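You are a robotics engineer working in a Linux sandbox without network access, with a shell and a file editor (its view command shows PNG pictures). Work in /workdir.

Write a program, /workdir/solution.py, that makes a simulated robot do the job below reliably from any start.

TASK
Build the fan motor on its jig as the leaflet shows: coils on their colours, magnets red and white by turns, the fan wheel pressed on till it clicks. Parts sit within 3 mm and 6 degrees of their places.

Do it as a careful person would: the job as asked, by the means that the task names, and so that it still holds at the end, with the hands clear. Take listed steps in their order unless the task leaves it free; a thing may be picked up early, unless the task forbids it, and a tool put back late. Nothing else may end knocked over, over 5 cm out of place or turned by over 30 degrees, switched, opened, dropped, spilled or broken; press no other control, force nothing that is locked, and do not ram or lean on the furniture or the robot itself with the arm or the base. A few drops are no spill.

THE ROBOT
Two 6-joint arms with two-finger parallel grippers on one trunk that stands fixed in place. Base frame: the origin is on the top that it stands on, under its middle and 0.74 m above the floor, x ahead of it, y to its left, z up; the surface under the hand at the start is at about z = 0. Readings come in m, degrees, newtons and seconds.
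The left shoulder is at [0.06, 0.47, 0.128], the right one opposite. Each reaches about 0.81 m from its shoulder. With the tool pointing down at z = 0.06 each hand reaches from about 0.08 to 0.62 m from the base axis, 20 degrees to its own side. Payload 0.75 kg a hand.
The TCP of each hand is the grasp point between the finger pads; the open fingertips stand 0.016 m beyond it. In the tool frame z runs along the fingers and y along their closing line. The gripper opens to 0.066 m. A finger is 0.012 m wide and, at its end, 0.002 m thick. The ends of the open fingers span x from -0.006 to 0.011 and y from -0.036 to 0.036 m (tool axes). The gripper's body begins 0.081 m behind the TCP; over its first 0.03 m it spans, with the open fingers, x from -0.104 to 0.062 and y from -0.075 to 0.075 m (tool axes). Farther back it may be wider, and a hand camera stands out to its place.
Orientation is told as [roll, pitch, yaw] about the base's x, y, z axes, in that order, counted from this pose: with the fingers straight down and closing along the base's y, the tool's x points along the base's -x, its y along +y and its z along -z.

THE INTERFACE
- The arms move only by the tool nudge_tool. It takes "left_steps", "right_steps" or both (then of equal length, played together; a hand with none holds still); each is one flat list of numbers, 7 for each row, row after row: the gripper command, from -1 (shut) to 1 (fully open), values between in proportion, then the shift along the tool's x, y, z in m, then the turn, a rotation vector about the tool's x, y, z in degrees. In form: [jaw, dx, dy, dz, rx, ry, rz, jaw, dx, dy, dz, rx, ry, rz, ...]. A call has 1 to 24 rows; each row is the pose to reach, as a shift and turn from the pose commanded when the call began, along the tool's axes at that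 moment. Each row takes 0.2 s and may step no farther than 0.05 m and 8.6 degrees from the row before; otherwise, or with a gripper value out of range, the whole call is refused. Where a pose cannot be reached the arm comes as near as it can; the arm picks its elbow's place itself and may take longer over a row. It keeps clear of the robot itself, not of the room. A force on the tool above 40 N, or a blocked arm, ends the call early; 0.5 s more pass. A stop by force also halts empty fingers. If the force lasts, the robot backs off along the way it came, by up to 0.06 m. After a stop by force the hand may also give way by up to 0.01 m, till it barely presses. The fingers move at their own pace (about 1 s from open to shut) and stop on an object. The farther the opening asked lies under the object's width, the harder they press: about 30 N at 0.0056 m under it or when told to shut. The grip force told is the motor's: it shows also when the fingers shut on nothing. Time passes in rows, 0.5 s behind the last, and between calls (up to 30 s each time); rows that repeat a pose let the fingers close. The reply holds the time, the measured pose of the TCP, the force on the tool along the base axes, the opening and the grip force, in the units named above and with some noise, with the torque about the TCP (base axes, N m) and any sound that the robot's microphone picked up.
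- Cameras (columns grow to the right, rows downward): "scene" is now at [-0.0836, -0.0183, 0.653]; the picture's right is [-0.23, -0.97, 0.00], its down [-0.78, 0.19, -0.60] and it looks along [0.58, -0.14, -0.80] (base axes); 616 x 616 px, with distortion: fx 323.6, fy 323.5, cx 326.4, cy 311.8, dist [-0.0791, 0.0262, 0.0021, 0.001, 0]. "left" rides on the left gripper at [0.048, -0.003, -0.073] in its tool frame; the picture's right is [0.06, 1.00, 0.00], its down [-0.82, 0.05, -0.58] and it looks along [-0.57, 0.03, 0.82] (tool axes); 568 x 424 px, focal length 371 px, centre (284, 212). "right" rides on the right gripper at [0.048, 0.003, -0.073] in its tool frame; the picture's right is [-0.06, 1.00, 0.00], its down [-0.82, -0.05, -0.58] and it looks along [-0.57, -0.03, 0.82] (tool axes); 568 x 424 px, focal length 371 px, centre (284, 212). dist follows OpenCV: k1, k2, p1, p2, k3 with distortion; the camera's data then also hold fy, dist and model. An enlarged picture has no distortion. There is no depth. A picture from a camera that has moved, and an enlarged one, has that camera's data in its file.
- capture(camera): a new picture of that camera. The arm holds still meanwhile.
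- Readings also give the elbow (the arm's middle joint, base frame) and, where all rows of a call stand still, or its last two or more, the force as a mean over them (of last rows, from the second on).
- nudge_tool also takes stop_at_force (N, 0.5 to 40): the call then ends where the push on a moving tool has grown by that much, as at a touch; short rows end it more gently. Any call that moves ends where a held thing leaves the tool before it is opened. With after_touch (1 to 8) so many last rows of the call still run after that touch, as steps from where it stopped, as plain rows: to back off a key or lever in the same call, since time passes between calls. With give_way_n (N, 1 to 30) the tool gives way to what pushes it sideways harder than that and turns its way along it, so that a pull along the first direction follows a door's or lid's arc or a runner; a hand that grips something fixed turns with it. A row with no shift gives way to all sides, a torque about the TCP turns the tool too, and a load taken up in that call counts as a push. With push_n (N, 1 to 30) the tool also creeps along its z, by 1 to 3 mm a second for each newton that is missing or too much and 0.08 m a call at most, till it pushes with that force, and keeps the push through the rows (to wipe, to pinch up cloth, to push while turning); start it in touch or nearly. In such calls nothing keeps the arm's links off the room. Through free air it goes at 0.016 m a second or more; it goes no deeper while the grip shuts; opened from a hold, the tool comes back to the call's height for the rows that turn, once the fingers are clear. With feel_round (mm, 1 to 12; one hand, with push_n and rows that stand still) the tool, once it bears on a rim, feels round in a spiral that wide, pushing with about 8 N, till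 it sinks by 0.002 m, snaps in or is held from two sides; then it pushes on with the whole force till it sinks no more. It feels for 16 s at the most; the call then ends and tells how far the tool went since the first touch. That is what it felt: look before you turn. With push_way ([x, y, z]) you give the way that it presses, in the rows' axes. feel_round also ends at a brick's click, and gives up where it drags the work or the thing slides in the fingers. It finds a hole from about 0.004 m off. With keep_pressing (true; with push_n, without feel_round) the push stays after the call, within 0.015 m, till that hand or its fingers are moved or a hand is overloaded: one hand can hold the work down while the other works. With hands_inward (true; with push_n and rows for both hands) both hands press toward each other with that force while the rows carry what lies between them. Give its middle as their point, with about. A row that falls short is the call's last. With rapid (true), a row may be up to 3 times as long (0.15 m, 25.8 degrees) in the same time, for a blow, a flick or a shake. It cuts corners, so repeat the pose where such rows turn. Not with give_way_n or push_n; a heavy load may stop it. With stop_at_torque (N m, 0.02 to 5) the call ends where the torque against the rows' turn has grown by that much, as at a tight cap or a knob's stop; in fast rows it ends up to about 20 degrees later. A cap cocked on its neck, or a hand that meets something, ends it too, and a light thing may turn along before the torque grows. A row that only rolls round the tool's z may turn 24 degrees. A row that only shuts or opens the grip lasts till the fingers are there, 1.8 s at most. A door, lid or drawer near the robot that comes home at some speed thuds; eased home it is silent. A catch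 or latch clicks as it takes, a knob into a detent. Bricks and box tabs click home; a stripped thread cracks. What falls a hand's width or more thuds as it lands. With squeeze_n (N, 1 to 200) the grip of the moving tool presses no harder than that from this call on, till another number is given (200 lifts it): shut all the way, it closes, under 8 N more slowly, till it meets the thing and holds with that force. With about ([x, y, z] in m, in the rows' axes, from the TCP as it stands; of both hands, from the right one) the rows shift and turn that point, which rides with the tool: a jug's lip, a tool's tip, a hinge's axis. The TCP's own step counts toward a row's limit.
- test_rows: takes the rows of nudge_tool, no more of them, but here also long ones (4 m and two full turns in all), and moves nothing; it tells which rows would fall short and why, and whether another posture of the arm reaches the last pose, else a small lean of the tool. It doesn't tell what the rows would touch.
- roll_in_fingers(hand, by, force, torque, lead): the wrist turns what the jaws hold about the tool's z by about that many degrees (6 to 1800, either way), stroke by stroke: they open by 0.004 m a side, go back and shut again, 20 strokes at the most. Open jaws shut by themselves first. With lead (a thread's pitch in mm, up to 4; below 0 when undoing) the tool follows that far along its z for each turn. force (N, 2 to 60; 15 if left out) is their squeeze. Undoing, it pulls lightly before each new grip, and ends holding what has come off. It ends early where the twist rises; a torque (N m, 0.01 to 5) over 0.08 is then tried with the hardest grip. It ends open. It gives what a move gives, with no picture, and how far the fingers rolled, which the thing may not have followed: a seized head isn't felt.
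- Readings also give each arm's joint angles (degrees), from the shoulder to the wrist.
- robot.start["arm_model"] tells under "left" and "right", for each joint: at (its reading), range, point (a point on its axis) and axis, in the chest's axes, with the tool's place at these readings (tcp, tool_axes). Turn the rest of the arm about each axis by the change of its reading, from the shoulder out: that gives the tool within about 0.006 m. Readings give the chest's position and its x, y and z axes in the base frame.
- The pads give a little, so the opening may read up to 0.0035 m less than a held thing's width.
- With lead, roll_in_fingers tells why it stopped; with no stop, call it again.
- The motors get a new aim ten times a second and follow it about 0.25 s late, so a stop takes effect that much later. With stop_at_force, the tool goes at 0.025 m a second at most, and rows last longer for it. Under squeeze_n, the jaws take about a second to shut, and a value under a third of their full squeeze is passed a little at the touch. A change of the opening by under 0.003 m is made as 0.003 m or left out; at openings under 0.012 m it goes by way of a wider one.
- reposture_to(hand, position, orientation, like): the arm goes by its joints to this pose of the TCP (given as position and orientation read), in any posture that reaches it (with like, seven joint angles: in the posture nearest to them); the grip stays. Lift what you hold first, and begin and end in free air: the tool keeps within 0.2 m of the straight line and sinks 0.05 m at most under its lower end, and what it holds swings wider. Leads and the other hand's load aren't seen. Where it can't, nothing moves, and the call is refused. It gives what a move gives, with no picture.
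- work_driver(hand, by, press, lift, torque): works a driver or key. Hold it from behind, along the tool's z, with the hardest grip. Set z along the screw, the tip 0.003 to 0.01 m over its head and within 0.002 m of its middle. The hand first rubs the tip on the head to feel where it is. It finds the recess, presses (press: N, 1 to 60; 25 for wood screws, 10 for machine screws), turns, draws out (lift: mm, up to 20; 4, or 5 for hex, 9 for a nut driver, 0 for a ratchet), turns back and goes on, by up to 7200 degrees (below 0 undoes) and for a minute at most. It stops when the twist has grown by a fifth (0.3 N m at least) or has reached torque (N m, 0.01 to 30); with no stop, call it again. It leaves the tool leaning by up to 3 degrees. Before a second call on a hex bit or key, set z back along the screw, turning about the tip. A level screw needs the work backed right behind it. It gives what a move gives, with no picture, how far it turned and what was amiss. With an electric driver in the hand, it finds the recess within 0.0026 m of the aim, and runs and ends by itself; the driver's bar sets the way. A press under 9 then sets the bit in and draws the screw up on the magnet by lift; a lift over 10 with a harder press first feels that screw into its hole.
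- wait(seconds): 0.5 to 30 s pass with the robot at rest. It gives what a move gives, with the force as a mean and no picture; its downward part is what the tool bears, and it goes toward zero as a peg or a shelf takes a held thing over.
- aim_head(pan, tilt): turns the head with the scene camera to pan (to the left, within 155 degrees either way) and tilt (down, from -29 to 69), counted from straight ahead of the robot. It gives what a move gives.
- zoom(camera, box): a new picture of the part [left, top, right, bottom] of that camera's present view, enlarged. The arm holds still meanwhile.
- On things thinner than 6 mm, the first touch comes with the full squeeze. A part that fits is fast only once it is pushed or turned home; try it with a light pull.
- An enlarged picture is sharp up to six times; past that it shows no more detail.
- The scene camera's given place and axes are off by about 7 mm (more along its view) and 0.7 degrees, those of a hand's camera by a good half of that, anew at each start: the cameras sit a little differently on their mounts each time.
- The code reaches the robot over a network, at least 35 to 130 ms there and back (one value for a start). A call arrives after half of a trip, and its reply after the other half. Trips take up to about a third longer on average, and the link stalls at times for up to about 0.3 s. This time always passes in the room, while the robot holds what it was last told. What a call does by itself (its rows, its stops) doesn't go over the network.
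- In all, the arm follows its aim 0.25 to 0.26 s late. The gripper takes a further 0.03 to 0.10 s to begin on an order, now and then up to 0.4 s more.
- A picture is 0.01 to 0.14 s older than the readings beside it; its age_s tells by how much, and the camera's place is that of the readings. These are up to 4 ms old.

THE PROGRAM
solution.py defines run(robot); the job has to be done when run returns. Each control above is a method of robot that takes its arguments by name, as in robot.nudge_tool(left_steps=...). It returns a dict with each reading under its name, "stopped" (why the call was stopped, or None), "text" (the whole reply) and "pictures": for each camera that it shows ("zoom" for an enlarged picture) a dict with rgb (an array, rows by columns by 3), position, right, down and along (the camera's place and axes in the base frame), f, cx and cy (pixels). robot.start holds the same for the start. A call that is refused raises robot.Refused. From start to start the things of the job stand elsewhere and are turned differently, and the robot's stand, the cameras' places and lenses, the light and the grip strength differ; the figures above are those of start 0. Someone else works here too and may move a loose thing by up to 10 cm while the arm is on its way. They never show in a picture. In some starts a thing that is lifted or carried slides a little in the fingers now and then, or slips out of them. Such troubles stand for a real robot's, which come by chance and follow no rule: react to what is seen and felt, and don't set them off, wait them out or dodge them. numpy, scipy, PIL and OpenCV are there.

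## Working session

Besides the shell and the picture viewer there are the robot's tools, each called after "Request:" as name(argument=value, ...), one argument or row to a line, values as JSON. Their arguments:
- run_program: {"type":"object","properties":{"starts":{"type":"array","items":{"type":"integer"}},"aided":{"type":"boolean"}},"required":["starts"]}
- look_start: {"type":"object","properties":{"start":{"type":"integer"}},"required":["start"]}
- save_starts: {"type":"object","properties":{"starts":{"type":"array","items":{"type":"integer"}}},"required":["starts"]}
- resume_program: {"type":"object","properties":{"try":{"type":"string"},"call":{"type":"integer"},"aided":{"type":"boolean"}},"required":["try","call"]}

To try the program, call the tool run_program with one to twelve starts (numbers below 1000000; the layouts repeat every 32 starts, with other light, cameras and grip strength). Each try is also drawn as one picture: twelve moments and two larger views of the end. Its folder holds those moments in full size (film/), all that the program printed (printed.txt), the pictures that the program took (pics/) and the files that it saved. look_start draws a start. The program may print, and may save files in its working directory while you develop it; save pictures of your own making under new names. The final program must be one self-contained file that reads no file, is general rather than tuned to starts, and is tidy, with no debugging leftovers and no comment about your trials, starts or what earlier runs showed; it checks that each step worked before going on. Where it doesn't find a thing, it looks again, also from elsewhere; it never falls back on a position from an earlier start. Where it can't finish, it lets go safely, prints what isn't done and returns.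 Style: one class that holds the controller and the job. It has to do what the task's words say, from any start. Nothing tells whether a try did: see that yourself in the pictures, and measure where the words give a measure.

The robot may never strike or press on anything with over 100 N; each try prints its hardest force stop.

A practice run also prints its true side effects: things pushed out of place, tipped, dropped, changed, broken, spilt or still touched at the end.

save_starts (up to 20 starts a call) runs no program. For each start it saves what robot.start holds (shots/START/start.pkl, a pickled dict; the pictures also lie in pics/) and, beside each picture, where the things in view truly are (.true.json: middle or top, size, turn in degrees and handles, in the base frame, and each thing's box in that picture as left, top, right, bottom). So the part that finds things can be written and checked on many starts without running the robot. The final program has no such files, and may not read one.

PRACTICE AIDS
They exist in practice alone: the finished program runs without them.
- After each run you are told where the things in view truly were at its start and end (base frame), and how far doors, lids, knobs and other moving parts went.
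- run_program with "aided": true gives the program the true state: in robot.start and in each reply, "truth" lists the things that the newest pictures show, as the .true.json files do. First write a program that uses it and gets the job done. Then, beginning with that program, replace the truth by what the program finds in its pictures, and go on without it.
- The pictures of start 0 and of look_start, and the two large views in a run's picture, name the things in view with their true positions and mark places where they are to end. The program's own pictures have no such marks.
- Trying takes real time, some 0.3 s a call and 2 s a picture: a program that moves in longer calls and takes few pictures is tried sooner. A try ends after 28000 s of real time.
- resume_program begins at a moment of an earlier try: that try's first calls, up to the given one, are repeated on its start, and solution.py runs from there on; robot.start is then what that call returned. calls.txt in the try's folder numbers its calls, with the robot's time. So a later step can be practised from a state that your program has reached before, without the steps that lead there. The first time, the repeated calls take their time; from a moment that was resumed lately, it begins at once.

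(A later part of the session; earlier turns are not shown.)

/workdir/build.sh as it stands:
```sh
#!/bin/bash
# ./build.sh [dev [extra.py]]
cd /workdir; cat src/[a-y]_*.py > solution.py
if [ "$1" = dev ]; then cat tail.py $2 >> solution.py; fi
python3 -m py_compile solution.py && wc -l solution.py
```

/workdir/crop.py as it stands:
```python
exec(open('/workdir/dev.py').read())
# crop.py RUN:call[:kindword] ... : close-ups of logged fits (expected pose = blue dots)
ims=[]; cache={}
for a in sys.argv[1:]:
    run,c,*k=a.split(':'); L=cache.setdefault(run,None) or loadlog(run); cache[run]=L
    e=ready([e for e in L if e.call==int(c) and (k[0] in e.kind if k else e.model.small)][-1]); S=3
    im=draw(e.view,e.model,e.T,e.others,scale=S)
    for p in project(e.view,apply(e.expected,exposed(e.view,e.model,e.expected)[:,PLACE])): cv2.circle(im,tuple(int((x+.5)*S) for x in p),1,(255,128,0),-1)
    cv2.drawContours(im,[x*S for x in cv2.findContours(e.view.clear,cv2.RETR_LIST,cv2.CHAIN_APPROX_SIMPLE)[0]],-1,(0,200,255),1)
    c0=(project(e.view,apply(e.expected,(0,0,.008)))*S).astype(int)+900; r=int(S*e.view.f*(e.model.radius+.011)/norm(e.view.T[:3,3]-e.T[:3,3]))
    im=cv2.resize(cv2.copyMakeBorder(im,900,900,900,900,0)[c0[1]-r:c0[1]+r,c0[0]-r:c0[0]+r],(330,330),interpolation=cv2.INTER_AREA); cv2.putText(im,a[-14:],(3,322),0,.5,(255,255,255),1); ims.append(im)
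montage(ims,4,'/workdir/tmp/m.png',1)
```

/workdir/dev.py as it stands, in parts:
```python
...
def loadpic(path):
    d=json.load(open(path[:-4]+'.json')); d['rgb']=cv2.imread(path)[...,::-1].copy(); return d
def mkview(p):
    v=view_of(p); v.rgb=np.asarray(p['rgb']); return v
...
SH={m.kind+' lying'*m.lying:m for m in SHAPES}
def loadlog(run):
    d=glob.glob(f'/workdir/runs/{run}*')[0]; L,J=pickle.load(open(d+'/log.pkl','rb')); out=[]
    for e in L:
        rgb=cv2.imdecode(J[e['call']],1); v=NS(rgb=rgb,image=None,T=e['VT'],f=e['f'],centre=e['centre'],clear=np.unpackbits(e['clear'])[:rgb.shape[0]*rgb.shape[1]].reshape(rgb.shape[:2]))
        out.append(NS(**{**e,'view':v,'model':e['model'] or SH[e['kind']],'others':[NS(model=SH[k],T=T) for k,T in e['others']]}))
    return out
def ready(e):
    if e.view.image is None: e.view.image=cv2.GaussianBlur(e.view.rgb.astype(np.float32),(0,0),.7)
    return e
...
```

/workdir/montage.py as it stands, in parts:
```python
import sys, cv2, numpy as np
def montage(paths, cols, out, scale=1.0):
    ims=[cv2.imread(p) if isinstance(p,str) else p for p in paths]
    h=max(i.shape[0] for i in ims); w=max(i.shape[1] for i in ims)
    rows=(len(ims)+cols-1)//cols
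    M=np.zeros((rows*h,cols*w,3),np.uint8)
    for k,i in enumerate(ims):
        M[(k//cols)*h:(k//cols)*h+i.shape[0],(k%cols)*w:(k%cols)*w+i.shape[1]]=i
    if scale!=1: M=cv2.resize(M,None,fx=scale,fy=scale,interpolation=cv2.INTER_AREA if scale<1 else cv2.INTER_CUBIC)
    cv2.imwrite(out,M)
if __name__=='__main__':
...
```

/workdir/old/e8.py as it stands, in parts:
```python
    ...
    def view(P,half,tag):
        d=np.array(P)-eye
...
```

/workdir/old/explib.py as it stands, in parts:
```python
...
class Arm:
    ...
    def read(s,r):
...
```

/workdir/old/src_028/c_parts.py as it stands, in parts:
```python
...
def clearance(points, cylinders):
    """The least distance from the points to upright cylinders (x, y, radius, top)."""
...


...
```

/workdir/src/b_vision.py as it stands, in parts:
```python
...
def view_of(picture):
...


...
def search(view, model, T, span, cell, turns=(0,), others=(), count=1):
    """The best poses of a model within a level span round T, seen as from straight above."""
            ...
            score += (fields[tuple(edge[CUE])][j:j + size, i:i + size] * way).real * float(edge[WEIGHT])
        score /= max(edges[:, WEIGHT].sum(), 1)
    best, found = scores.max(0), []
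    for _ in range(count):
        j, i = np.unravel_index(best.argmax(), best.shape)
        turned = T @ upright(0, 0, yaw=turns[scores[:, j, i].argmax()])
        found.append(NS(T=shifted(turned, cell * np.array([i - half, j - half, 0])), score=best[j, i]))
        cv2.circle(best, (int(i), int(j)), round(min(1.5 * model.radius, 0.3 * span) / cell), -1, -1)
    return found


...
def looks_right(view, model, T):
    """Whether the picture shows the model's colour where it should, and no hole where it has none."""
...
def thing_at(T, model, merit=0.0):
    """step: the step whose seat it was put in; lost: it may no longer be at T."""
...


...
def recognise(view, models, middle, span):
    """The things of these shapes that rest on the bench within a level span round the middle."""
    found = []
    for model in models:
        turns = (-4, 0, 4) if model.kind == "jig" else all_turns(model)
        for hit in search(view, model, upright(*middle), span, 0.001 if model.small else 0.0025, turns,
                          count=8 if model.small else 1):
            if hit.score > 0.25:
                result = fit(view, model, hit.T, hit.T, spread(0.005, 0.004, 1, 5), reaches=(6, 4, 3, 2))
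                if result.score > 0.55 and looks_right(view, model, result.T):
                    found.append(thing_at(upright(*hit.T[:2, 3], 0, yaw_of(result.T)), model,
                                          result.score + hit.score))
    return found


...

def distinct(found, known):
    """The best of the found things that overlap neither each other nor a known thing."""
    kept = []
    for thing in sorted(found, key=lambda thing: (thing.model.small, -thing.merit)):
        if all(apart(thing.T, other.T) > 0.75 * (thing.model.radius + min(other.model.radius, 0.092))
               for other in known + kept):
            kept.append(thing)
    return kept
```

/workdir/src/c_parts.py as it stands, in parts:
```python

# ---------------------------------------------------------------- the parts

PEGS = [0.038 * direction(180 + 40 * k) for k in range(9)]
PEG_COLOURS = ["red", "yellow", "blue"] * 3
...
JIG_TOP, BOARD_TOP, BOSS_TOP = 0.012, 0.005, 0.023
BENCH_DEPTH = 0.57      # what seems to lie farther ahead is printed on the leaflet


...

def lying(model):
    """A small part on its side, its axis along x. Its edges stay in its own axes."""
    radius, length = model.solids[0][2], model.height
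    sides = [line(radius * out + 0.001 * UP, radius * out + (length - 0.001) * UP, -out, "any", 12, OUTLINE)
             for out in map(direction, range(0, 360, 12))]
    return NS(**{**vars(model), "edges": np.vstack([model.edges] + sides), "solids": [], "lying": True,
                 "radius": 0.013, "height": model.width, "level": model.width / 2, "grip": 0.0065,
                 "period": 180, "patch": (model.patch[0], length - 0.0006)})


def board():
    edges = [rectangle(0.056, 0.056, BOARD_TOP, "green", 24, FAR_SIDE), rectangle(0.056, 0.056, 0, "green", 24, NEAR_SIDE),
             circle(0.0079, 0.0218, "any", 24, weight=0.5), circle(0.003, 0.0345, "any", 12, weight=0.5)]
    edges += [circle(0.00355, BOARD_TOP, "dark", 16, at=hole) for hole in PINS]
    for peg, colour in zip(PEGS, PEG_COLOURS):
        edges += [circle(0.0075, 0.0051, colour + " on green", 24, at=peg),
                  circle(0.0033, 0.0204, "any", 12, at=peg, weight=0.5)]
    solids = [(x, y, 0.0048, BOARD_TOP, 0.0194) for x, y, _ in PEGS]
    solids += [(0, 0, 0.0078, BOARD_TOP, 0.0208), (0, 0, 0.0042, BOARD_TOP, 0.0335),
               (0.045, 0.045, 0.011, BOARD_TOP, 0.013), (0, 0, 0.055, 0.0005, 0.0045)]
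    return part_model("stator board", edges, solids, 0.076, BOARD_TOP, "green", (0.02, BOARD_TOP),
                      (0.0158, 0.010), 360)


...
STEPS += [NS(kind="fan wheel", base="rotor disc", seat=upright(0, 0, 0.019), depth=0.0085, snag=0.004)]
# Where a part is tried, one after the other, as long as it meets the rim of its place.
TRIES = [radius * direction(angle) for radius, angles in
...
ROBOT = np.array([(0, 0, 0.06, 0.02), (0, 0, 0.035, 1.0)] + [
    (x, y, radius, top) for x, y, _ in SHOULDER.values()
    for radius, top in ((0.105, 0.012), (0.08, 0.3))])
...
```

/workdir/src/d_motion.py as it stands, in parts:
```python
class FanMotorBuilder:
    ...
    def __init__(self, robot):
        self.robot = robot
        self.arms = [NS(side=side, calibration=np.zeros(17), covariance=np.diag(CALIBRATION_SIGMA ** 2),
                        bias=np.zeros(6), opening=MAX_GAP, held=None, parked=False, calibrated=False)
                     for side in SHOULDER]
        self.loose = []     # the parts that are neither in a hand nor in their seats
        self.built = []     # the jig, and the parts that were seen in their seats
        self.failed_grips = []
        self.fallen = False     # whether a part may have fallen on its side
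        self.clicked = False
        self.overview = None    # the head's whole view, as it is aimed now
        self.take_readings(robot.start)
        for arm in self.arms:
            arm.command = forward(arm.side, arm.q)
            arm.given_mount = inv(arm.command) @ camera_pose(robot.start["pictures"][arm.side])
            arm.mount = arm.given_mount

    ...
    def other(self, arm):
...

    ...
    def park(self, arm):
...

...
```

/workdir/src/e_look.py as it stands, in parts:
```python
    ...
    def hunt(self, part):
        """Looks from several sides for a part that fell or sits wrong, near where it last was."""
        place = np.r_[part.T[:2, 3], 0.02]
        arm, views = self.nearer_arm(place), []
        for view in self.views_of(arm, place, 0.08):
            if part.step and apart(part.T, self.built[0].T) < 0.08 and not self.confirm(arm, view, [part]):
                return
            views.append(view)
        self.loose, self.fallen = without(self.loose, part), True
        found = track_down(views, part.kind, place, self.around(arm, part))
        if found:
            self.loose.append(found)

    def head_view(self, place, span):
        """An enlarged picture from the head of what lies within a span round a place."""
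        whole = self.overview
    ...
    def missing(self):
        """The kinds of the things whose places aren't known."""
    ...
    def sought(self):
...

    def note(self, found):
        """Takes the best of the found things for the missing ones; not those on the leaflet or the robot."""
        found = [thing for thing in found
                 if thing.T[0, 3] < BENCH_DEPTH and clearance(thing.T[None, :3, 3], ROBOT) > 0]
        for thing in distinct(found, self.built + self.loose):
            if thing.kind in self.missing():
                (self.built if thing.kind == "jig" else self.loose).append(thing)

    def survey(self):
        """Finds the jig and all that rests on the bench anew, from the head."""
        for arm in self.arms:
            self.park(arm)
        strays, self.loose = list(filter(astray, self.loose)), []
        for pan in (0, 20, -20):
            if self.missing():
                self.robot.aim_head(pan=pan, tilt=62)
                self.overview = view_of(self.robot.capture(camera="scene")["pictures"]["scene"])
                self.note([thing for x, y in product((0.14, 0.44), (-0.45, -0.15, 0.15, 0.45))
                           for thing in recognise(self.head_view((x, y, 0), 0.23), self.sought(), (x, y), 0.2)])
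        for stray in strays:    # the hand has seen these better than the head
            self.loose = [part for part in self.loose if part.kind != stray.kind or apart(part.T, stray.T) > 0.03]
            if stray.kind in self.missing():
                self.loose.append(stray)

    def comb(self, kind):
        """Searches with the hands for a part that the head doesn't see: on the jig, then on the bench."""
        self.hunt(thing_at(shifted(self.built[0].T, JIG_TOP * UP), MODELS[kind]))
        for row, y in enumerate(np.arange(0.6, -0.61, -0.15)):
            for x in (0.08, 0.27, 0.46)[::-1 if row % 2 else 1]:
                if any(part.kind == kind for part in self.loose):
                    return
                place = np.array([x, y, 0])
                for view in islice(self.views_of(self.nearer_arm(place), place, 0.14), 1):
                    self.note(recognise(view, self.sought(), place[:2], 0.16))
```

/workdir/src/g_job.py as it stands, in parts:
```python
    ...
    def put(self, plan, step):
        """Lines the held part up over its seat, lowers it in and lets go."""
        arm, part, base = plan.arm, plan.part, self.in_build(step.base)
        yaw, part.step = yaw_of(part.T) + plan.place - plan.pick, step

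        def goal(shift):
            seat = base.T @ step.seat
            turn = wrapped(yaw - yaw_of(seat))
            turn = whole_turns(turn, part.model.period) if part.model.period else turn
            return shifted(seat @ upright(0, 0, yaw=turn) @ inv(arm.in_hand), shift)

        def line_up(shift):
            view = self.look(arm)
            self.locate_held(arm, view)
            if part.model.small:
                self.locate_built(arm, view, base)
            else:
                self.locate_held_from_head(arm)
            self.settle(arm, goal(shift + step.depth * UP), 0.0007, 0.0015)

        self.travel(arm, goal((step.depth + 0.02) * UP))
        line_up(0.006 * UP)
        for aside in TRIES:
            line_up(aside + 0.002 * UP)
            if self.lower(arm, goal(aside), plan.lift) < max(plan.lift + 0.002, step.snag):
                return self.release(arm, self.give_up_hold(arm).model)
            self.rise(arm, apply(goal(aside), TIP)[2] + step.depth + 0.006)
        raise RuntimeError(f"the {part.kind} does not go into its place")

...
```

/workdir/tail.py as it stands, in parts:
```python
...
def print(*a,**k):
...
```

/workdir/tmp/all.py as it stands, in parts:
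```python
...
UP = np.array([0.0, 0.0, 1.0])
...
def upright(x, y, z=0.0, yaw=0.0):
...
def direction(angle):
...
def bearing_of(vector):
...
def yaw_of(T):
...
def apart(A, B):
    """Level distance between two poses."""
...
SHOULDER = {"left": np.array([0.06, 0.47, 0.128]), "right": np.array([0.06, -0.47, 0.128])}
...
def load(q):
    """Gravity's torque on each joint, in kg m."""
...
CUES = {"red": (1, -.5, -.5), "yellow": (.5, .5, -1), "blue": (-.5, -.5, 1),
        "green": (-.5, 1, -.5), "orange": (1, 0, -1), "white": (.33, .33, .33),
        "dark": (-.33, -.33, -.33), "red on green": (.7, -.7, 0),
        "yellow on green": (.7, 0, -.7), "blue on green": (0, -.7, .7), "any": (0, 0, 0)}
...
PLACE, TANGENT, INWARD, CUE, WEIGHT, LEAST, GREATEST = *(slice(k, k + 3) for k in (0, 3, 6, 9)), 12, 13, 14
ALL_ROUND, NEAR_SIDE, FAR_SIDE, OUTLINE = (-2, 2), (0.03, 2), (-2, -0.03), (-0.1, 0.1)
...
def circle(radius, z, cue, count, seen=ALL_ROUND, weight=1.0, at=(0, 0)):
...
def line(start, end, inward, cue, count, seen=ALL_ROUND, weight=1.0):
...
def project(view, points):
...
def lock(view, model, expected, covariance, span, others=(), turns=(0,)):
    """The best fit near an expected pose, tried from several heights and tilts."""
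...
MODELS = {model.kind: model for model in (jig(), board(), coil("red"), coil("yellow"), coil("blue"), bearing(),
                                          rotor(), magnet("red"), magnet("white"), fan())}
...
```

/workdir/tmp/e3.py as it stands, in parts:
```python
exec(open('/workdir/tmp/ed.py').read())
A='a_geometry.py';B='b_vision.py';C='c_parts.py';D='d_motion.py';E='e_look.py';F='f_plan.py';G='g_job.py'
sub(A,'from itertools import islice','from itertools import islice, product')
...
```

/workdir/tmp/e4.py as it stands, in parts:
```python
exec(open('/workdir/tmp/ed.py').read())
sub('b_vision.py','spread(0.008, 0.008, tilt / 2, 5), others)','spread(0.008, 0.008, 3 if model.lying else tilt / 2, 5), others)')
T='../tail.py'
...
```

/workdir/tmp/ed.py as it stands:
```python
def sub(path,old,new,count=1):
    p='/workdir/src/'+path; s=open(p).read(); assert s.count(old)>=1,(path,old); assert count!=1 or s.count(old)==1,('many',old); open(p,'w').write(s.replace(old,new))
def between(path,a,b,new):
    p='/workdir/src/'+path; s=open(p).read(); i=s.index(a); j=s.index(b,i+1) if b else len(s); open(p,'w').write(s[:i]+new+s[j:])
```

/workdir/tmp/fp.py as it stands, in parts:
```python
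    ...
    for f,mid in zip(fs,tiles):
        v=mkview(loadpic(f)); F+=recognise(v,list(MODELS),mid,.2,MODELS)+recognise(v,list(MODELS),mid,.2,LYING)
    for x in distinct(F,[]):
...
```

View /workdir/tmp/m1.png

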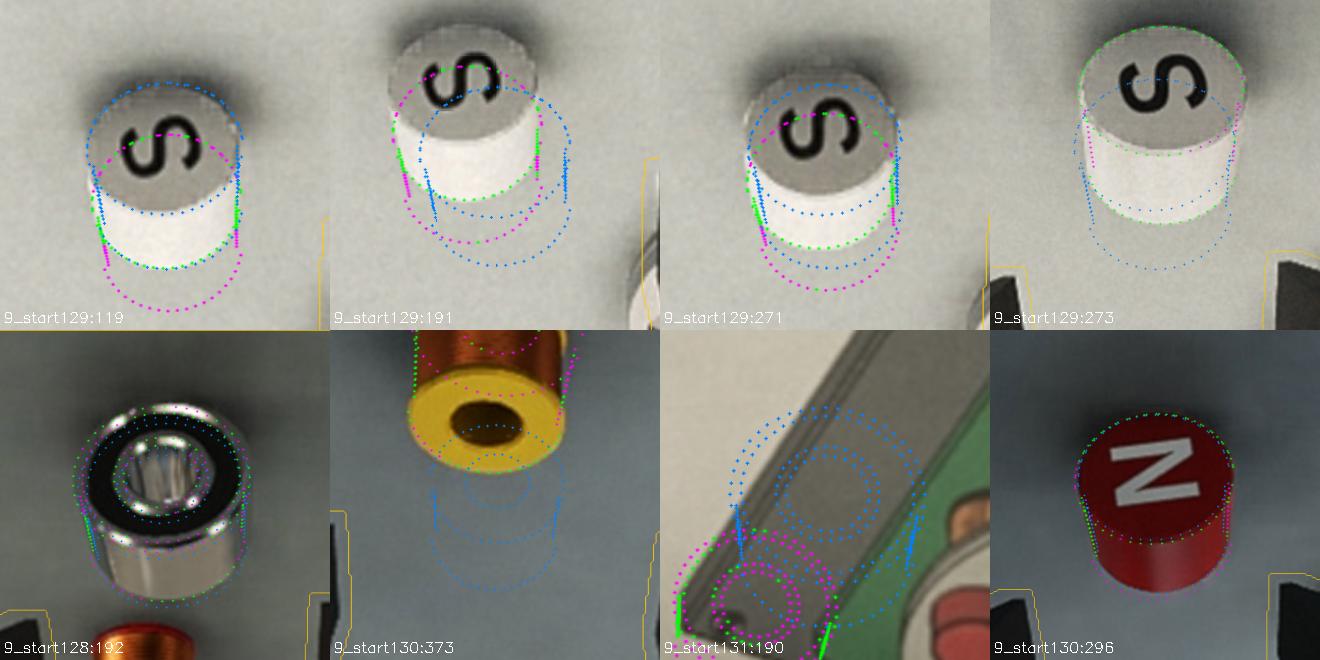

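View /workdir/tmp/m.png

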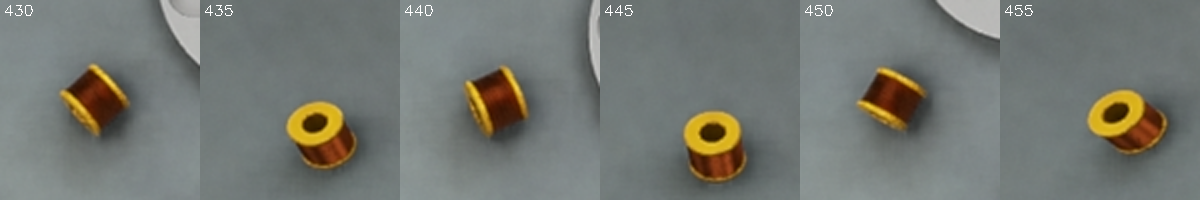

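```bash
cd /workdir && cat > tmp/lf.py <<'EOF'
exec(open('/workdir/dev.py').read())
ims=[]
for r in ('027_start64','027_start67','027_start68','027_start71','027_start73','027_start75'):
    v=mkview(loadpic(glob.glob(f'runs/{r}/pics/00*_scene.png')[-1] if 0 else f'runs/{r}/pics/004_scene.png')); im=np.ascontiguousarray(v.rgb[...,::-1])
    for x in (.45,.5,.55): 
        P=project(v,[(x,y,0) for y in np.linspace(-.6,.6,13)]).astype(int)
        for p in P: cv2.circle(im,tuple(int(a) for a in p),2,(0,0,255),-1)
    ims.append(im[30:450])
montage(ims,3,'tmp/m.png',.8)
EOF
python3 tmp/lf.py
```

```text
(no output)
```

View /workdir/tmp/m.png

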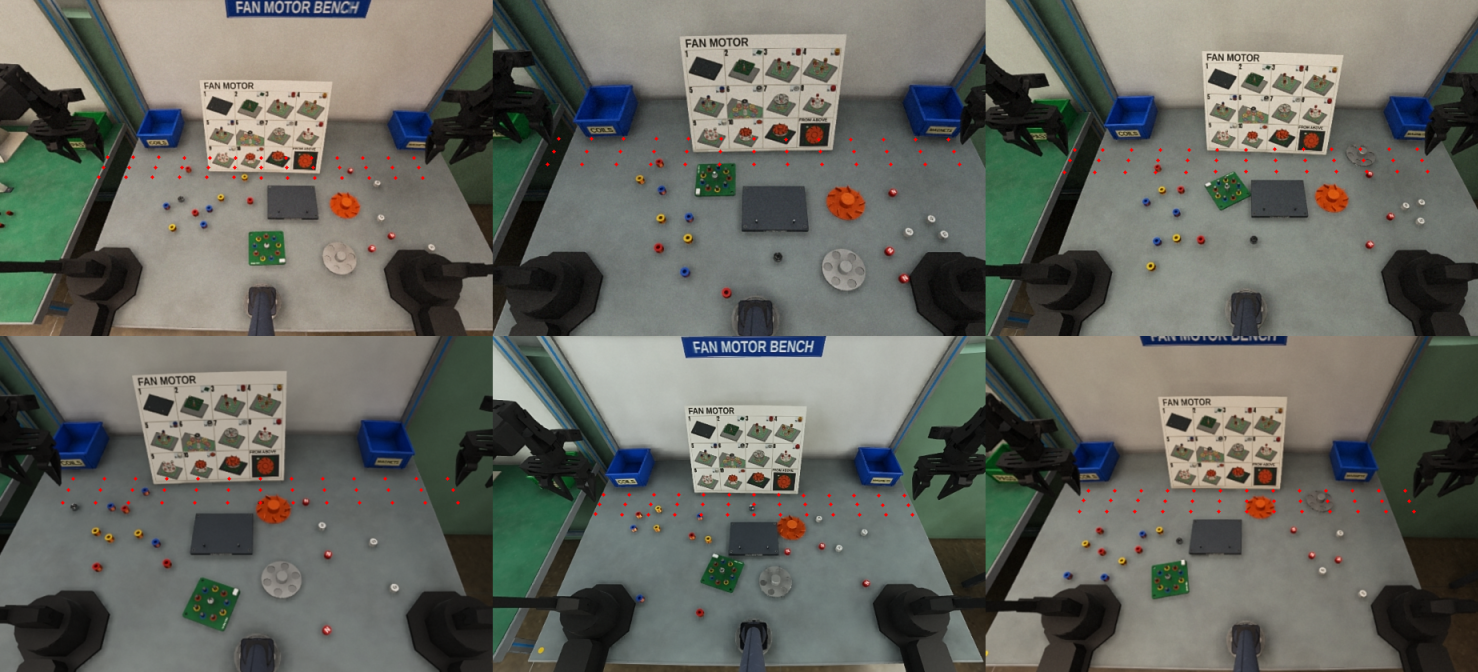

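```bash
cd /workdir && cat > tmp/ly3.py <<'EOF'
exec(open('/workdir/dev.py').read())
import collections
L=[ready(e) for r in range(128,132) for e in loadlog(f'029_start{r}') if 'lying' in e.kind and not (r,e.call) in ((130,373),(131,190))]
def variant(kind,radius,anyc,full):
    m=MODELS[kind]; length=m.height; E=m.edges.copy()
    if anyc: E[(E[:,CUE]==CUES['white']).all(1)&(kind!='bearing'),CUE]=0
    if full: E[:,WEIGHT]=1
    sides=[line(radius*o+.001*UP,radius*o+(length-.001)*UP,-o,'any',12,OUTLINE) for o in map(direction,range(0,360,12))]
    return NS(**{**vars(SH[kind+' lying']),'edges':np.vstack([E]+sides)})
for word,radii in (('coil',(.0092,.0095,.0098,.0101)),('red magnet',(.0096,.01)),('white magnet',(.0096,.01)),('bearing',(.0106,.011))):
    for radius in radii:
        for anyc,full in ((0,0),(1,0),(1,1)) if 'white' in word else ((0,0),(0,1)) if 'coil' not in word else ((0,0),):
            S=[lock(e.view,variant(e.kind[:-6],radius,anyc,full),e.expected,e.cov,e.span,e.others,e.turns).score for e in L if word in e.kind]
            print(word,radius,anyc,full,len(S),np.percentile(S,[0,10,50,90]),flush=True)
EOF
python3 tmp/ly3.py
```

```text
coil 0.0092 0 0 63 [ 0.45  0.50  0.58  0.72]
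coil 0.0095 0 0 63 [ 0.45  0.50  0.60  0.74]
coil 0.0098 0 0 63 [ 0.49  0.56  0.65  0.88]
coil 0.0101 0 0 63 [ 0.51  0.59  0.72  0.94]
red magnet 0.0096 0 0 18 [ 0.63  0.70  0.78  0.97]
red magnet 0.0096 0 1 18 [ 0.64  0.70  0.81  0.97]
red magnet 0.01 0 0 18 [ 0.71  0.72  0.80  0.97]
red magnet 0.01 0 1 18 [ 0.73  0.74  0.79  0.95]
white magnet 0.0096 0 0 23 [ 0.44  0.51  0.75  0.78]
white magnet 0.0096 1 0 23 [ 0.00  0.52  0.76  0.80]
white magnet 0.0096 1 1 23 [ 0.54  0.59  0.74  0.79]
white magnet 0.01 0 0 23 [ 0.27  0.46  0.73  0.97]
white magnet 0.01 1 0 23 [ 0.00  0.47  0.77  0.97]
white magnet 0.01 1 1 23 [ 0.39  0.56  0.75  0.95]
bearing 0.0106 0 0 13 [ 0.67  0.70  0.75  0.79]
bearing 0.0106 0 1 13 [ 0.68  0.70  0.73  0.79]
bearing 0.011 0 0 13 [ 0.69  0.70  0.79  0.85]
bearing 0.011 0 1 13 [ 0.71  0.71  0.76  0.83]
```

```bash
cd /workdir && grep -n "coil lying" runs/029_start128/log.txt runs/029_start131/log.txt | cut -c1-140 | head -16; python3 crop.py 029_start128:73 029_start128:75 029_start128:81 029_start128:84 029_start128:247 029_start128:249 029_start131:69 029_start131:71
```

```text
runs/029_start128/log.txt:29:#73    lock locate_loose red coil lying s0.84 n107 [3.0 1.3 0.1] [1.6 0.4 0.7]
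runs/029_start128/log.txt:31:#75    lock locate_loose red coil lying s0.75 n87 [0.3 0.5 -1.1] [1.3 0.2 -0.4]
runs/029_start128/log.txt:34:#80    lock locate_held red coil lying s0.59 n75 [-0.3 -0.0 0.2] [1.3 -0.3 -0.5]
runs/029_start128/log.txt:35:#80    lock locate_held red coil lying s0.60 n78 [-0.2 -0.4 0.2] [-0.6 -1.4 -0.4]
runs/029_start128/log.txt:37:#84    lock locate_held red coil lying s0.54 n68 [-0.0 0.1 0.7] [1.5 -0.9 1.1]
runs/029_start128/log.txt:38:#84    lock locate_held red coil lying s0.51 n65 [-0.0 -0.0 -1.4] [-1.1 -2.8 0.7]
runs/029_start128/log.txt:113:#247    lock locate_loose blue coil lying s0.81 n104 [-10.2 -1.5 1.3] [-2.8 -0.0 0.2]
runs/029_start128/log.txt:115:#249    lock locate_loose blue coil lying s0.75 n87 [-0.2 -1.9 -1.4] [1.0 -0.4 0.4]
runs/029_start128/log.txt:118:#254    lock locate_held blue coil lying s0.53 n67 [-0.1 -0.2 -0.9] [-1.4 4.4 -0.3]
runs/029_start128/log.txt:119:#254    lock locate_held blue coil lying s0.53 n67 [-0.2 -0.3 -0.9] [-2.3 4.7 -0.1]
runs/029_start128/log.txt:121:#258    lock locate_held blue coil lying s0.62 n79 [-0.4 0.8 1.3] [0.1 -0.0 -0.3]
runs/029_start128/log.txt:122:#258    lock locate_held blue coil lying s0.64 n81 [0.0 0.2 1.9] [4.4 1.8 -0.3]
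runs/029_start128/log.txt:169:#373    lock locate_loose yellow coil lying s0.82 n105 [5.6 -3.0 0.5] [-0.7 0.6 0.8]
runs/029_start128/log.txt:171:#375    lock locate_loose yellow coil lying s0.81 n95 [0.0 -0.2 -0.8] [-0.6 -1.0 -0.1]
runs/029_start128/log.txt:174:#380    lock locate_held yellow coil lying s0.75 n95 [-0.5 -1.4 0.2] [0.0 0.4 0.3]
runs/029_start128/log.txt:176:#384    lock locate_held yellow coil lying s0.64 n81 [-0.6 0.2 1.3] [0.7 -0.2 0.2]Traceback (most recent call last):
  File "/workdir/crop.py", line 6, in <module>
    e=ready([e for e in L if e.call==int(c) and (k[0] in e.kind if k else e.model.small)][-1]); S=3
            ~~~~~~~~~~~~~~~~~~~~~~~~~~~~~~~~~~~~~~~~~~~~~~~~~~~~~~~~~~~~~~~~~~~~~~~~~~~~~^^^^
IndexError: list index out of range
```

```bash
cd /workdir && python3 crop.py 029_start128:73 029_start128:75 029_start128:80 029_start128:84 029_start128:247 029_start128:249 029_start128:254 029_start128:384
```

```text
(no output)
```

View /workdir/tmp/m.png

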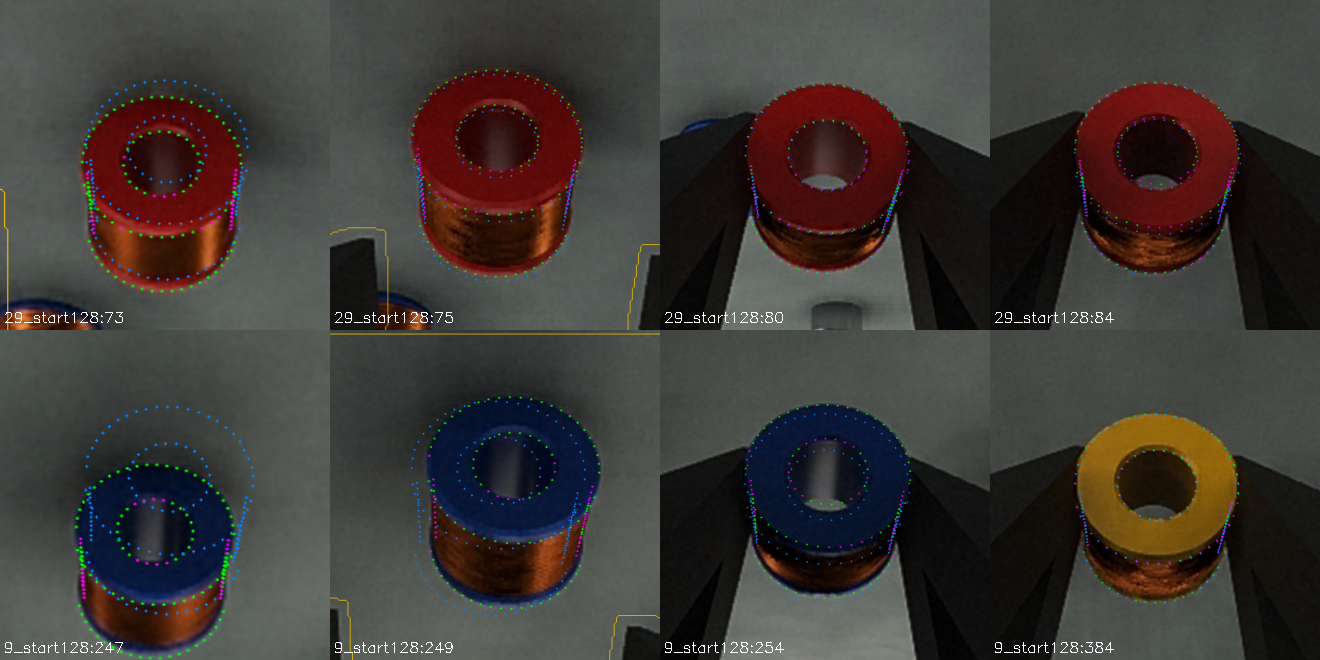

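```bash
cd /workdir && cat > tmp/e5.py <<'EOF'
exec(open('/workdir/tmp/ed.py').read())
B='b_vision.py';C='c_parts.py';D='d_motion.py';E='e_look.py'
between(C,'def lying(','def board','''def lying(model):
    """A small part on its side, its axis along x. Its edges stay in its own axes."""
    radius, ends = model.width / 2, model.edges.copy()
    ends[:, WEIGHT] = 1
    if model.colour == "white":     # its face is in shade now
        ends[:, CUE] = CUES["any"]
    sides = [line(radius * out + 0.001 * UP, radius * out + (model.length - 0.001) * UP, -out, "any", 10, OUTLINE)
             for out in map(direction, range(0, 360, 12))]
    return NS(**{**vars(model), "edges": np.vstack([ends] + sides), "solids": [], "lying": True,
                 "radius": 0.013, "height": model.width, "level": radius, "grip": 0.0065, "period": 180,
                 "patch": (model.patch[0], model.length - 0.0006)})


''')
sub(C,'BENCH_DEPTH = 0.57      # what seems to lie farther ahead is printed on the leaflet\n','')
between(B,'                if result.score > 0.55 and looks_right','    return found','''                if result.score > 0.55 and looks_right(view, model, result.T):
                    ray = result.T[:3, 3] - view.T[:3, 3]
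                    x, y, _ = result.T[:3, 3] - ray * result.T[2, 3] / ray[2]
                    found.append(thing_at(upright(x, y, 0, yaw_of(result.T)), model, result.score + hit.score))
''')
between(B,'def distinct(',None,'''def overlap(thing, other):
    return apart(thing.T, other.T) < 0.75 * (thing.model.radius + min(other.model.radius, 0.092))


def distinct(found, known):
    """The best of the found things that overlap neither each other nor a known thing."""
    kept = []
    for thing in sorted(found, key=lambda thing: (thing.model.small, -thing.merit)):
        if not any(overlap(thing, other) for other in kept):
            kept.append(thing)
    return [thing for thing in kept if not any(overlap(thing, other) for other in known)]
''')
sub(D,'''        self.failed_grips = []
''','''        self.failed_grips = []
        self.mirages = []   # parts that were seen from afar but are not there
''')
sub(E,'''        if found:
            self.loose.append(found)
''','''        if found:
            self.loose.append(found)
        elif part.lost and part.model.small:
            self.mirages.append(part)
''')
between(E,'    def note(','    def comb(','''    def note(self, found):
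        """Takes the best of the found things for the missing ones. Near the leaflet, only clear ones count."""
        for thing in distinct(found, self.built + self.loose):
            clear = thing.merit > (1.4 if thing.model.lying else 1.2)
            if (thing.kind in self.missing() and (clear or thing.T[0, 3] < 0.46)
                    and clearance(thing.T[None, :3, 3], ROBOT) > 0
                    and not any(mirage.model is thing.model and overlap(thing, mirage) for mirage in self.mirages)):
                (self.built if thing.kind == "jig" else self.loose).append(thing)

    def survey(self):
        """Finds the jig and all that rests on the bench anew, from the head."""
        for arm in self.arms:
            self.park(arm)
        self.loose = list(filter(astray, self.loose))
        for pan in (0, 20, -20):
            if self.missing():
                self.robot.aim_head(pan=pan, tilt=62)
                self.overview = view_of(self.robot.capture(camera="scene")["pictures"]["scene"])
                self.note([thing for x, y in product((0.14, 0.44), (-0.45, -0.15, 0.15, 0.45))
                           for thing in recognise(self.head_view((x, y, 0), 0.23), self.sought(), (x, y), 0.2)])

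''')
EOF
python3 tmp/e5.py; ./build.sh; cat > tmp/ly3.py <<'EOF'
exec(open('/workdir/dev.py').read())
L=[ready(e) for r in range(128,132) for e in loadlog(f'029_start{r}') if 'lying' in e.kind and not (r,e.call) in ((130,373),(131,190))]
for word in ('coil','red magnet','white magnet','bearing'):
  for who in('locate_loose','locate_held'):
    S=[lock(e.view,e.model,e.expected,e.cov,e.span,e.others,e.turns).score for e in L if word in e.kind and e.who==who]
    print(word,who,len(S),np.percentile(S,[0,10,50,90]),flush=True)
EOF
python3 tmp/ly3.py; sed -i 's/recognise(v,list(MODELS),mid,.2,MODELS)+recognise(v,list(MODELS),mid,.2,LYING)/recognise(v,SHAPES,mid,.2)/' tmp/fp.py
cat > tmp/fp2.py <<'EOF'
import pickle,collections,numpy as np
O=pickle.load(open('/workdir/tmp/fp0.pkl','rb'))+pickle.load(open('/workdir/tmp/fp1.pkl','rb'))
print(len({o[0] for o in O}),'runs')
D=collections.defaultdict(list)
for o in O: D[o[1],o[2],'true' if o[1] in o[4] and not o[2] else 'onpart' if o[4] else 'false'].append(o)
for k in sorted(D):
    m=np.sort([o[3] for o in D[k]]); P=np.array([o[5] for o in D[k]])
    print(k,len(m),'min',m[:3].round(2),'max',m[-3:].round(2),'x %.2f..%.2f y %.2f..%.2f'%(P[:,0].min(),P[:,0].max(),P[:,1].min(),P[:,1].max()))
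for o in O:
    if not o[4] and (0<o[5][0]<.46 or o[3]>(1.4 if o[2] else 1.2)): print(o[0],o[1],o[2],round(float(o[3]),2),o[5].round(3),o[6])
EOF
export OMP_NUM_THREADS=1; (python3 tmp/fp.py 0 >/dev/null & sleep 3; python3 tmp/fp.py 1 > /dev/null; wait); python3 tmp/fp2.py
```

```text
1527 solution.py
coil locate_loose 22 [ 0.73  0.82  0.89  0.94]
coil locate_held 41 [ 0.51  0.58  0.67  0.75]
red magnet locate_loose 8 [ 0.91  0.91  0.94  0.96]
red magnet locate_held 10 [ 0.74  0.75  0.77  0.80]
white magnet locate_loose 10 [ 0.44  0.44  0.90  0.95]
white magnet locate_held 13 [ 0.68  0.69  0.76  0.77]
bearing locate_loose 6 [ 0.75  0.75  0.77  0.84]
bearing locate_held 7 [ 0.69  0.70  0.74  0.80]
20 runs
('bearing', False, 'false') 23 min [0.83 0.84 0.88] max [1.01 1.01 1.06] x 0.58..0.64 y -0.35..0.46
('bearing', False, 'true') 20 min [1.44 1.54 1.54] max [1.65 1.66 1.7 ] x 0.02..0.48 y -0.24..0.58
('bearing', True, 'false') 45 min [0.85 0.87 0.89] max [1.1  1.12 1.15] x -0.02..0.64 y -0.57..0.60
('blue coil', False, 'true') 59 min [1.34 1.37 1.41] max [1.79 1.79 1.82] x 0.07..0.50 y 0.08..0.57
('blue coil', True, 'onpart') 1 min [1.22] max [1.22] x 0.49..0.49 y 0.15..0.15
('fan wheel', False, 'true') 20 min [1.68 1.71 1.72] max [1.82 1.83 1.83] x 0.31..0.47 y -0.29..-0.04
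('jig', False, 'true') 20 min [1.21 1.27 1.32] max [1.6  1.62 1.64] x 0.29..0.36 y -0.11..0.11
('red coil', False, 'onpart') 1 min [1.89] max [1.89] x 0.07..0.07 y 0.16..0.16
('red coil', False, 'true') 59 min [1.69 1.74 1.76] max [1.9 1.9 1.9] x 0.06..0.49 y 0.02..0.51
('red magnet', False, 'false') 2 min [1.17 1.9 ] max [1.17 1.9 ] x 0.31..0.64 y -0.23..0.17
('red magnet', False, 'true') 59 min [1.78 1.87 1.88] max [1.93 1.93 1.93] x 0.06..0.49 y -0.45..-0.10
('rotor disc', False, 'true') 20 min [1.45 1.5  1.51] max [1.64 1.65 1.66] x 0.09..0.54 y -0.50..0.02
('stator board', False, 'true') 20 min [1.46 1.54 1.54] max [1.68 1.68 1.71] x 0.13..0.50 y -0.02..0.24
('white magnet', False, 'false') 29 min [0.83 0.84 0.87] max [1.12 1.17 1.18] x 0.12..0.64 y -0.63..0.58
('white magnet', False, 'true') 60 min [1.66 1.69 1.75] max [1.95 1.95 1.95] x 0.05..0.49 y -0.57..-0.17
('white magnet', True, 'false') 79 min [1.   1.01 1.01] max [1.42 1.43 1.44] x -0.05..0.64 y -0.65..0.62
('yellow coil', False, 'true') 60 min [1.8  1.83 1.84] max [1.92 1.92 1.93] x 0.06..0.48 y 0.06..0.55
027_start66 white magnet True 1.04 [0.111 0.525] (0.335, -0.007)
027_start70 white magnet True 1.43 [ 0.582 -0.561] (0.29, -0.05)
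027_start74 bearing True 0.98 [0.021 0.031] (0.358, -0.047)
028_start102 white magnet True 1.44 [0.574 0.457] (0.292, -0.045)
028_start96 white magnet False 1.18 [ 0.118 -0.055] (0.342, -0.095)
028_start98 bearing True 1.03 [0.007 0.021] (0.34, 0.01)
027_start73 red magnet False 1.9 [ 0.307 -0.235] (0.342, 0.003)
027_start73 white magnet True 1.01 [0.076 0.604] (0.342, 0.003)
027_start73 bearing True 1.01 [0.01  0.016] (0.342, 0.003)
027_start73 white magnet True 1.01 [ 0.082 -0.606] (0.342, 0.003)
027_start75 white magnet True 1.42 [0.637 0.62 ] (0.34, 0.1)
027_start75 bearing True 0.9 [ 0.023 -0.041] (0.34, 0.1)
027_start75 bearing True 0.85 [0.001 0.041] (0.34, 0.1)
028_start101 bearing True 0.92 [0.008 0.033] (0.348, 0.008)
028_start105 white magnet True 1.4 [0.62  0.528] (0.335, 0.012)
028_start105 white magnet True 1.0 [0.068 0.623] (0.335, 0.012)
028_start99 white magnet True 1.4 [0.583 0.464] (0.288, -0.047)
```

```bash
cd /workdir && cat > tmp/e6.py <<'EOF'
exec(open('/workdir/tmp/ed.py').read())
B='b_vision.py';C='c_parts.py';D='d_motion.py';E='e_look.py'
between(C,'def lying(','def board','''def lying(model):
    """A small part on its side, its axis along x. Its edges stay in its own axes."""
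    radius, ends, colour = model.width / 2, model.edges.copy(), model.colour
    ends[:, WEIGHT] = 1
    if colour == "white":   # its face is in shade now
        ends[:, CUE], colour = CUES["any"], "grey"
    sides = [line(radius * out + 0.001 * UP, radius * out + (model.length - 0.001) * UP, -out, "any", 10, OUTLINE)
             for out in map(direction, range(0, 360, 12))]
    return NS(**{**vars(model), "edges": np.vstack([ends] + sides), "solids": [], "lying": True,
                 "radius": 0.013, "height": model.width, "level": radius, "grip": 0.0065, "period": 180,
                 "colour": colour, "patch": (model.patch[0], model.length - 0.0006)})


''')
sub(E,"(1.4 if thing.model.lying","(1.5 if thing.model.lying")
sub(E,'''        self.hunt(thing_at(shifted''','''        self.mirages = []
        self.hunt(thing_at(shifted''')
EOF
python3 tmp/e6.py; python3 tmp/ly3.py | grep white; cat > tmp/ins.py <<'EOF'
import sys,glob,re,collections
R=collections.defaultdict(list)
for d in sorted(sum([glob.glob(f'/workdir/runs/{a}*') for a in sys.argv[2:]],[])):
    cur=None
    for l in open(d+'/log.txt'):
        m=re.search(r'PICK (.*) (left|right) .* lean (-?\d+) pick (-?\d+) place (-?\d+) lift (\d+)',l)
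        if m: cur=dict(run=d[-12:],kind=m[1],side=m[2],lean=m[3],place=m[5],lift=m[6],low=[]); R[m[1].split()[-1]].append(cur)
        m=re.search(r'lower \d+ floor (-?\d+) \[(.*?)\]',l)
        if m and cur and int(m[1])>=0: cur['low'].append(m[2])
for k,v in R.items():
    v=[x for x in v if x['low']]; print(k,len(v),'tries',dict(collections.Counter(len(x['low']) for x in v)))
    if sys.argv[1] in k or sys.argv[1]=='all':
        for x in v:
            if len(x['low'])>1: print('   ',x['run'],x['kind'],x['side'],'lean',x['lean'],'place',x['place'],'lift',x['lift'],x['low'])
EOF
python3 tmp/ins.py all 026 027 028
```

```text
white magnet locate_loose 10 [ 0.61  0.82  0.90  0.95]
white magnet locate_held 13 [ 0.68  0.69  0.76  0.77]
board 25 tries {9: 1, 1: 24}
    /026_start33 stator board left lean 15 place -56 lift 0 ['0.7 -1.9 4.9', '0.5 -1.7 9.4', '0.3 -1.7 9.9', '-0.7 0.1 3.2', '1.2 -1.7 9.4', '-0.1 -0.9 9.2', '0.7 -1.5 10.3', '1.1 -2.1 10.1', '-1.1 -0.5 0.3']
coil 101 tries {1: 98, 2: 3}
    /026_start33 yellow coil left lean 15 place -70 lift 0 ['1.3 -3.3 15.6', '-0.2 0.4 -0.5']
    /026_start36 red coil left lean 21 place -50 lift 6 ['0.5 -0.7 13.0', '-0.2 0.4 6.1']
    028_start102 red coil left lean 21 place -90 lift 3 ['0.1 -0.3 12.9', '-0.5 0.2 2.3']
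bearing 22 tries {1: 21, 5: 1}
    /027_start64 bearing left lean 27 place -60 lift 0 ['-0.1 -1.1 11.7', '0.8 -3.3 12.2', '1.4 -2.5 12.1', '0.6 -0.5 10.2', '-0.3 -0.4 0.1']
disc 22 tries {6: 1, 1: 18, 2: 1, 8: 1, 4: 1}
    /026_start33 rotor disc right lean 0 place 67 lift 0 ['0.9 2.0 11.0', '0.9 1.7 10.8', '1.3 2.0 11.2', '1.2 1.7 11.3', '1.4 2.1 11.9', '0.2 0.3 0.1']
    /026_start36 rotor disc right lean 0 place 57 lift 0 ['1.1 1.3 11.1', '-0.8 -0.5 -0.2']
    /027_start66 rotor disc right lean 8 place 55 lift 0 ['0.3 2.4 11.0', '0.6 2.4 11.7', '1.0 1.2 12.0', '1.1 1.5 11.8', '0.8 1.9 11.8', '-0.4 1.2 11.9', '1.3 1.7 11.9', '-0.4 1.2 0.7']
    /028_start96 rotor disc right lean 0 place 64 lift 0 ['0.9 1.0 11.4', '0.5 1.8 10.9', '0.8 0.9 11.4', '0.9 -0.2 0.7']
magnet 60 tries {1: 60}
wheel 21 tries {1: 21}
```

```bash
cd /workdir && cat > tmp/rad.py <<'EOF'
import sys,glob,re,collections,numpy as np
R=collections.defaultdict(list)
for d in sorted(sum([glob.glob(f'/workdir/runs/{a}*') for a in sys.argv[1:]],[])):
    cur=None; jig=None
    for l in open(d+'/log.txt'):
        m=re.search(r"\('jig', '\[(\d+) (-?\d+)\]",l)
        if m: jig=np.array([int(m[1]),int(m[2])])
        m=re.search(r'PICK (.*) (left|right) .* lean (-?\d+) pick (-?\d+) place (-?\d+) lift (\d+)',l)
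        if m:
            o=jig-(60,470 if m[2]=='left' else -470); o=o/np.linalg.norm(o); cur=dict(M=np.array([o,[-o[1],o[0]]]),low=[],set=[],lean=int(m[3]),lift=int(m[6])); R[m[1].split()[-1]].append(cur)
        m=re.search(r'settle \d+ \[(.*?)\]',l)
        if m and cur and not cur['low']: cur['set']=cur['M']@np.array(m[1].split(),float)[:2]
        m=re.search(r'lower \d+ floor (-?\d+) \[(.*?)\]',l)
        if m and cur and int(m[1])>=0: x=np.array(m[2].split(),float); cur['low'].append(np.r_[cur['M']@x[:2],x[2]])
np.set_printoptions(precision=2,suppress=True)
for k,v in R.items():
    v=[x for x in v if len(x['low'])==1]; A=np.array([x['low'][0] for x in v]); S=np.array([x['set'] for x in v])
    print(k,len(v),'end (out,side,z) mean',A.mean(0),'sd',A.std(0),'hover mean',S.mean(0),'sd',S.std(0))
EOF
python3 tmp/rad.py 026 027 028
```

```text
board 24 end (out,side,z) mean [ 0.25 -0.19  0.53] sd [0.45 0.4  0.78] hover mean [-0.06 -0.06] sd [0.4  0.34]
coil 98 end (out,side,z) mean [ 0.05 -0.01  1.14] sd [0.5  0.34 2.12] hover mean [0.05 0.08] sd [0.36 0.39]
bearing 21 end (out,side,z) mean [-0.15  0.08  0.1 ] sd [0.58 0.41 0.58] hover mean [-0.08  0.08] sd [0.43 0.29]
disc 18 end (out,side,z) mean [-0.26  0.04  0.07] sd [0.53 0.35 0.6 ] hover mean [ 0.13 -0.02] sd [0.43 0.33]
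magnet 60 end (out,side,z) mean [-0.17 -0.16 -0.07] sd [0.62 0.41 0.76] hover mean [ 0.09 -0.1 ] sd [0.37 0.36]
wheel 21 end (out,side,z) mean [0.26 0.03 0.25] sd [0.44 0.31 0.42] hover mean [-0.06 -0.19] sd [0.35 0.3 ]
```

```bash
cd /workdir && cat > tmp/e7.py <<'EOF'
exec(open('/workdir/tmp/ed.py').read())
C='c_parts.py';G='g_job.py'
between(C,'# Where a part is tried','\n\n# ------','''# Where a part is tried, one after the other, as long as it meets the rim of its place: how far
# aside, and at what angle from the way to the shoulder. A sinking hand tends to drift outward.
TRIES = [(0, 0), (0.0012, 0), (0.0024, 0), (0.0016, 70), (0.0016, -70), (0.0014, 180),
         (0.0028, 45), (0.0028, -45), (0.0026, 135), (0.0026, -135)]
''')
sub(G,'''        for aside in TRIES:
''','''        for distance, angle in TRIES:
            aside = distance * direction(bearing_of(SHOULDER[arm.side] - base.T[:3, 3]) + angle)
''')
EOF
python3 tmp/e7.py; ./build.sh dev
```

```text
1619 solution.py
```

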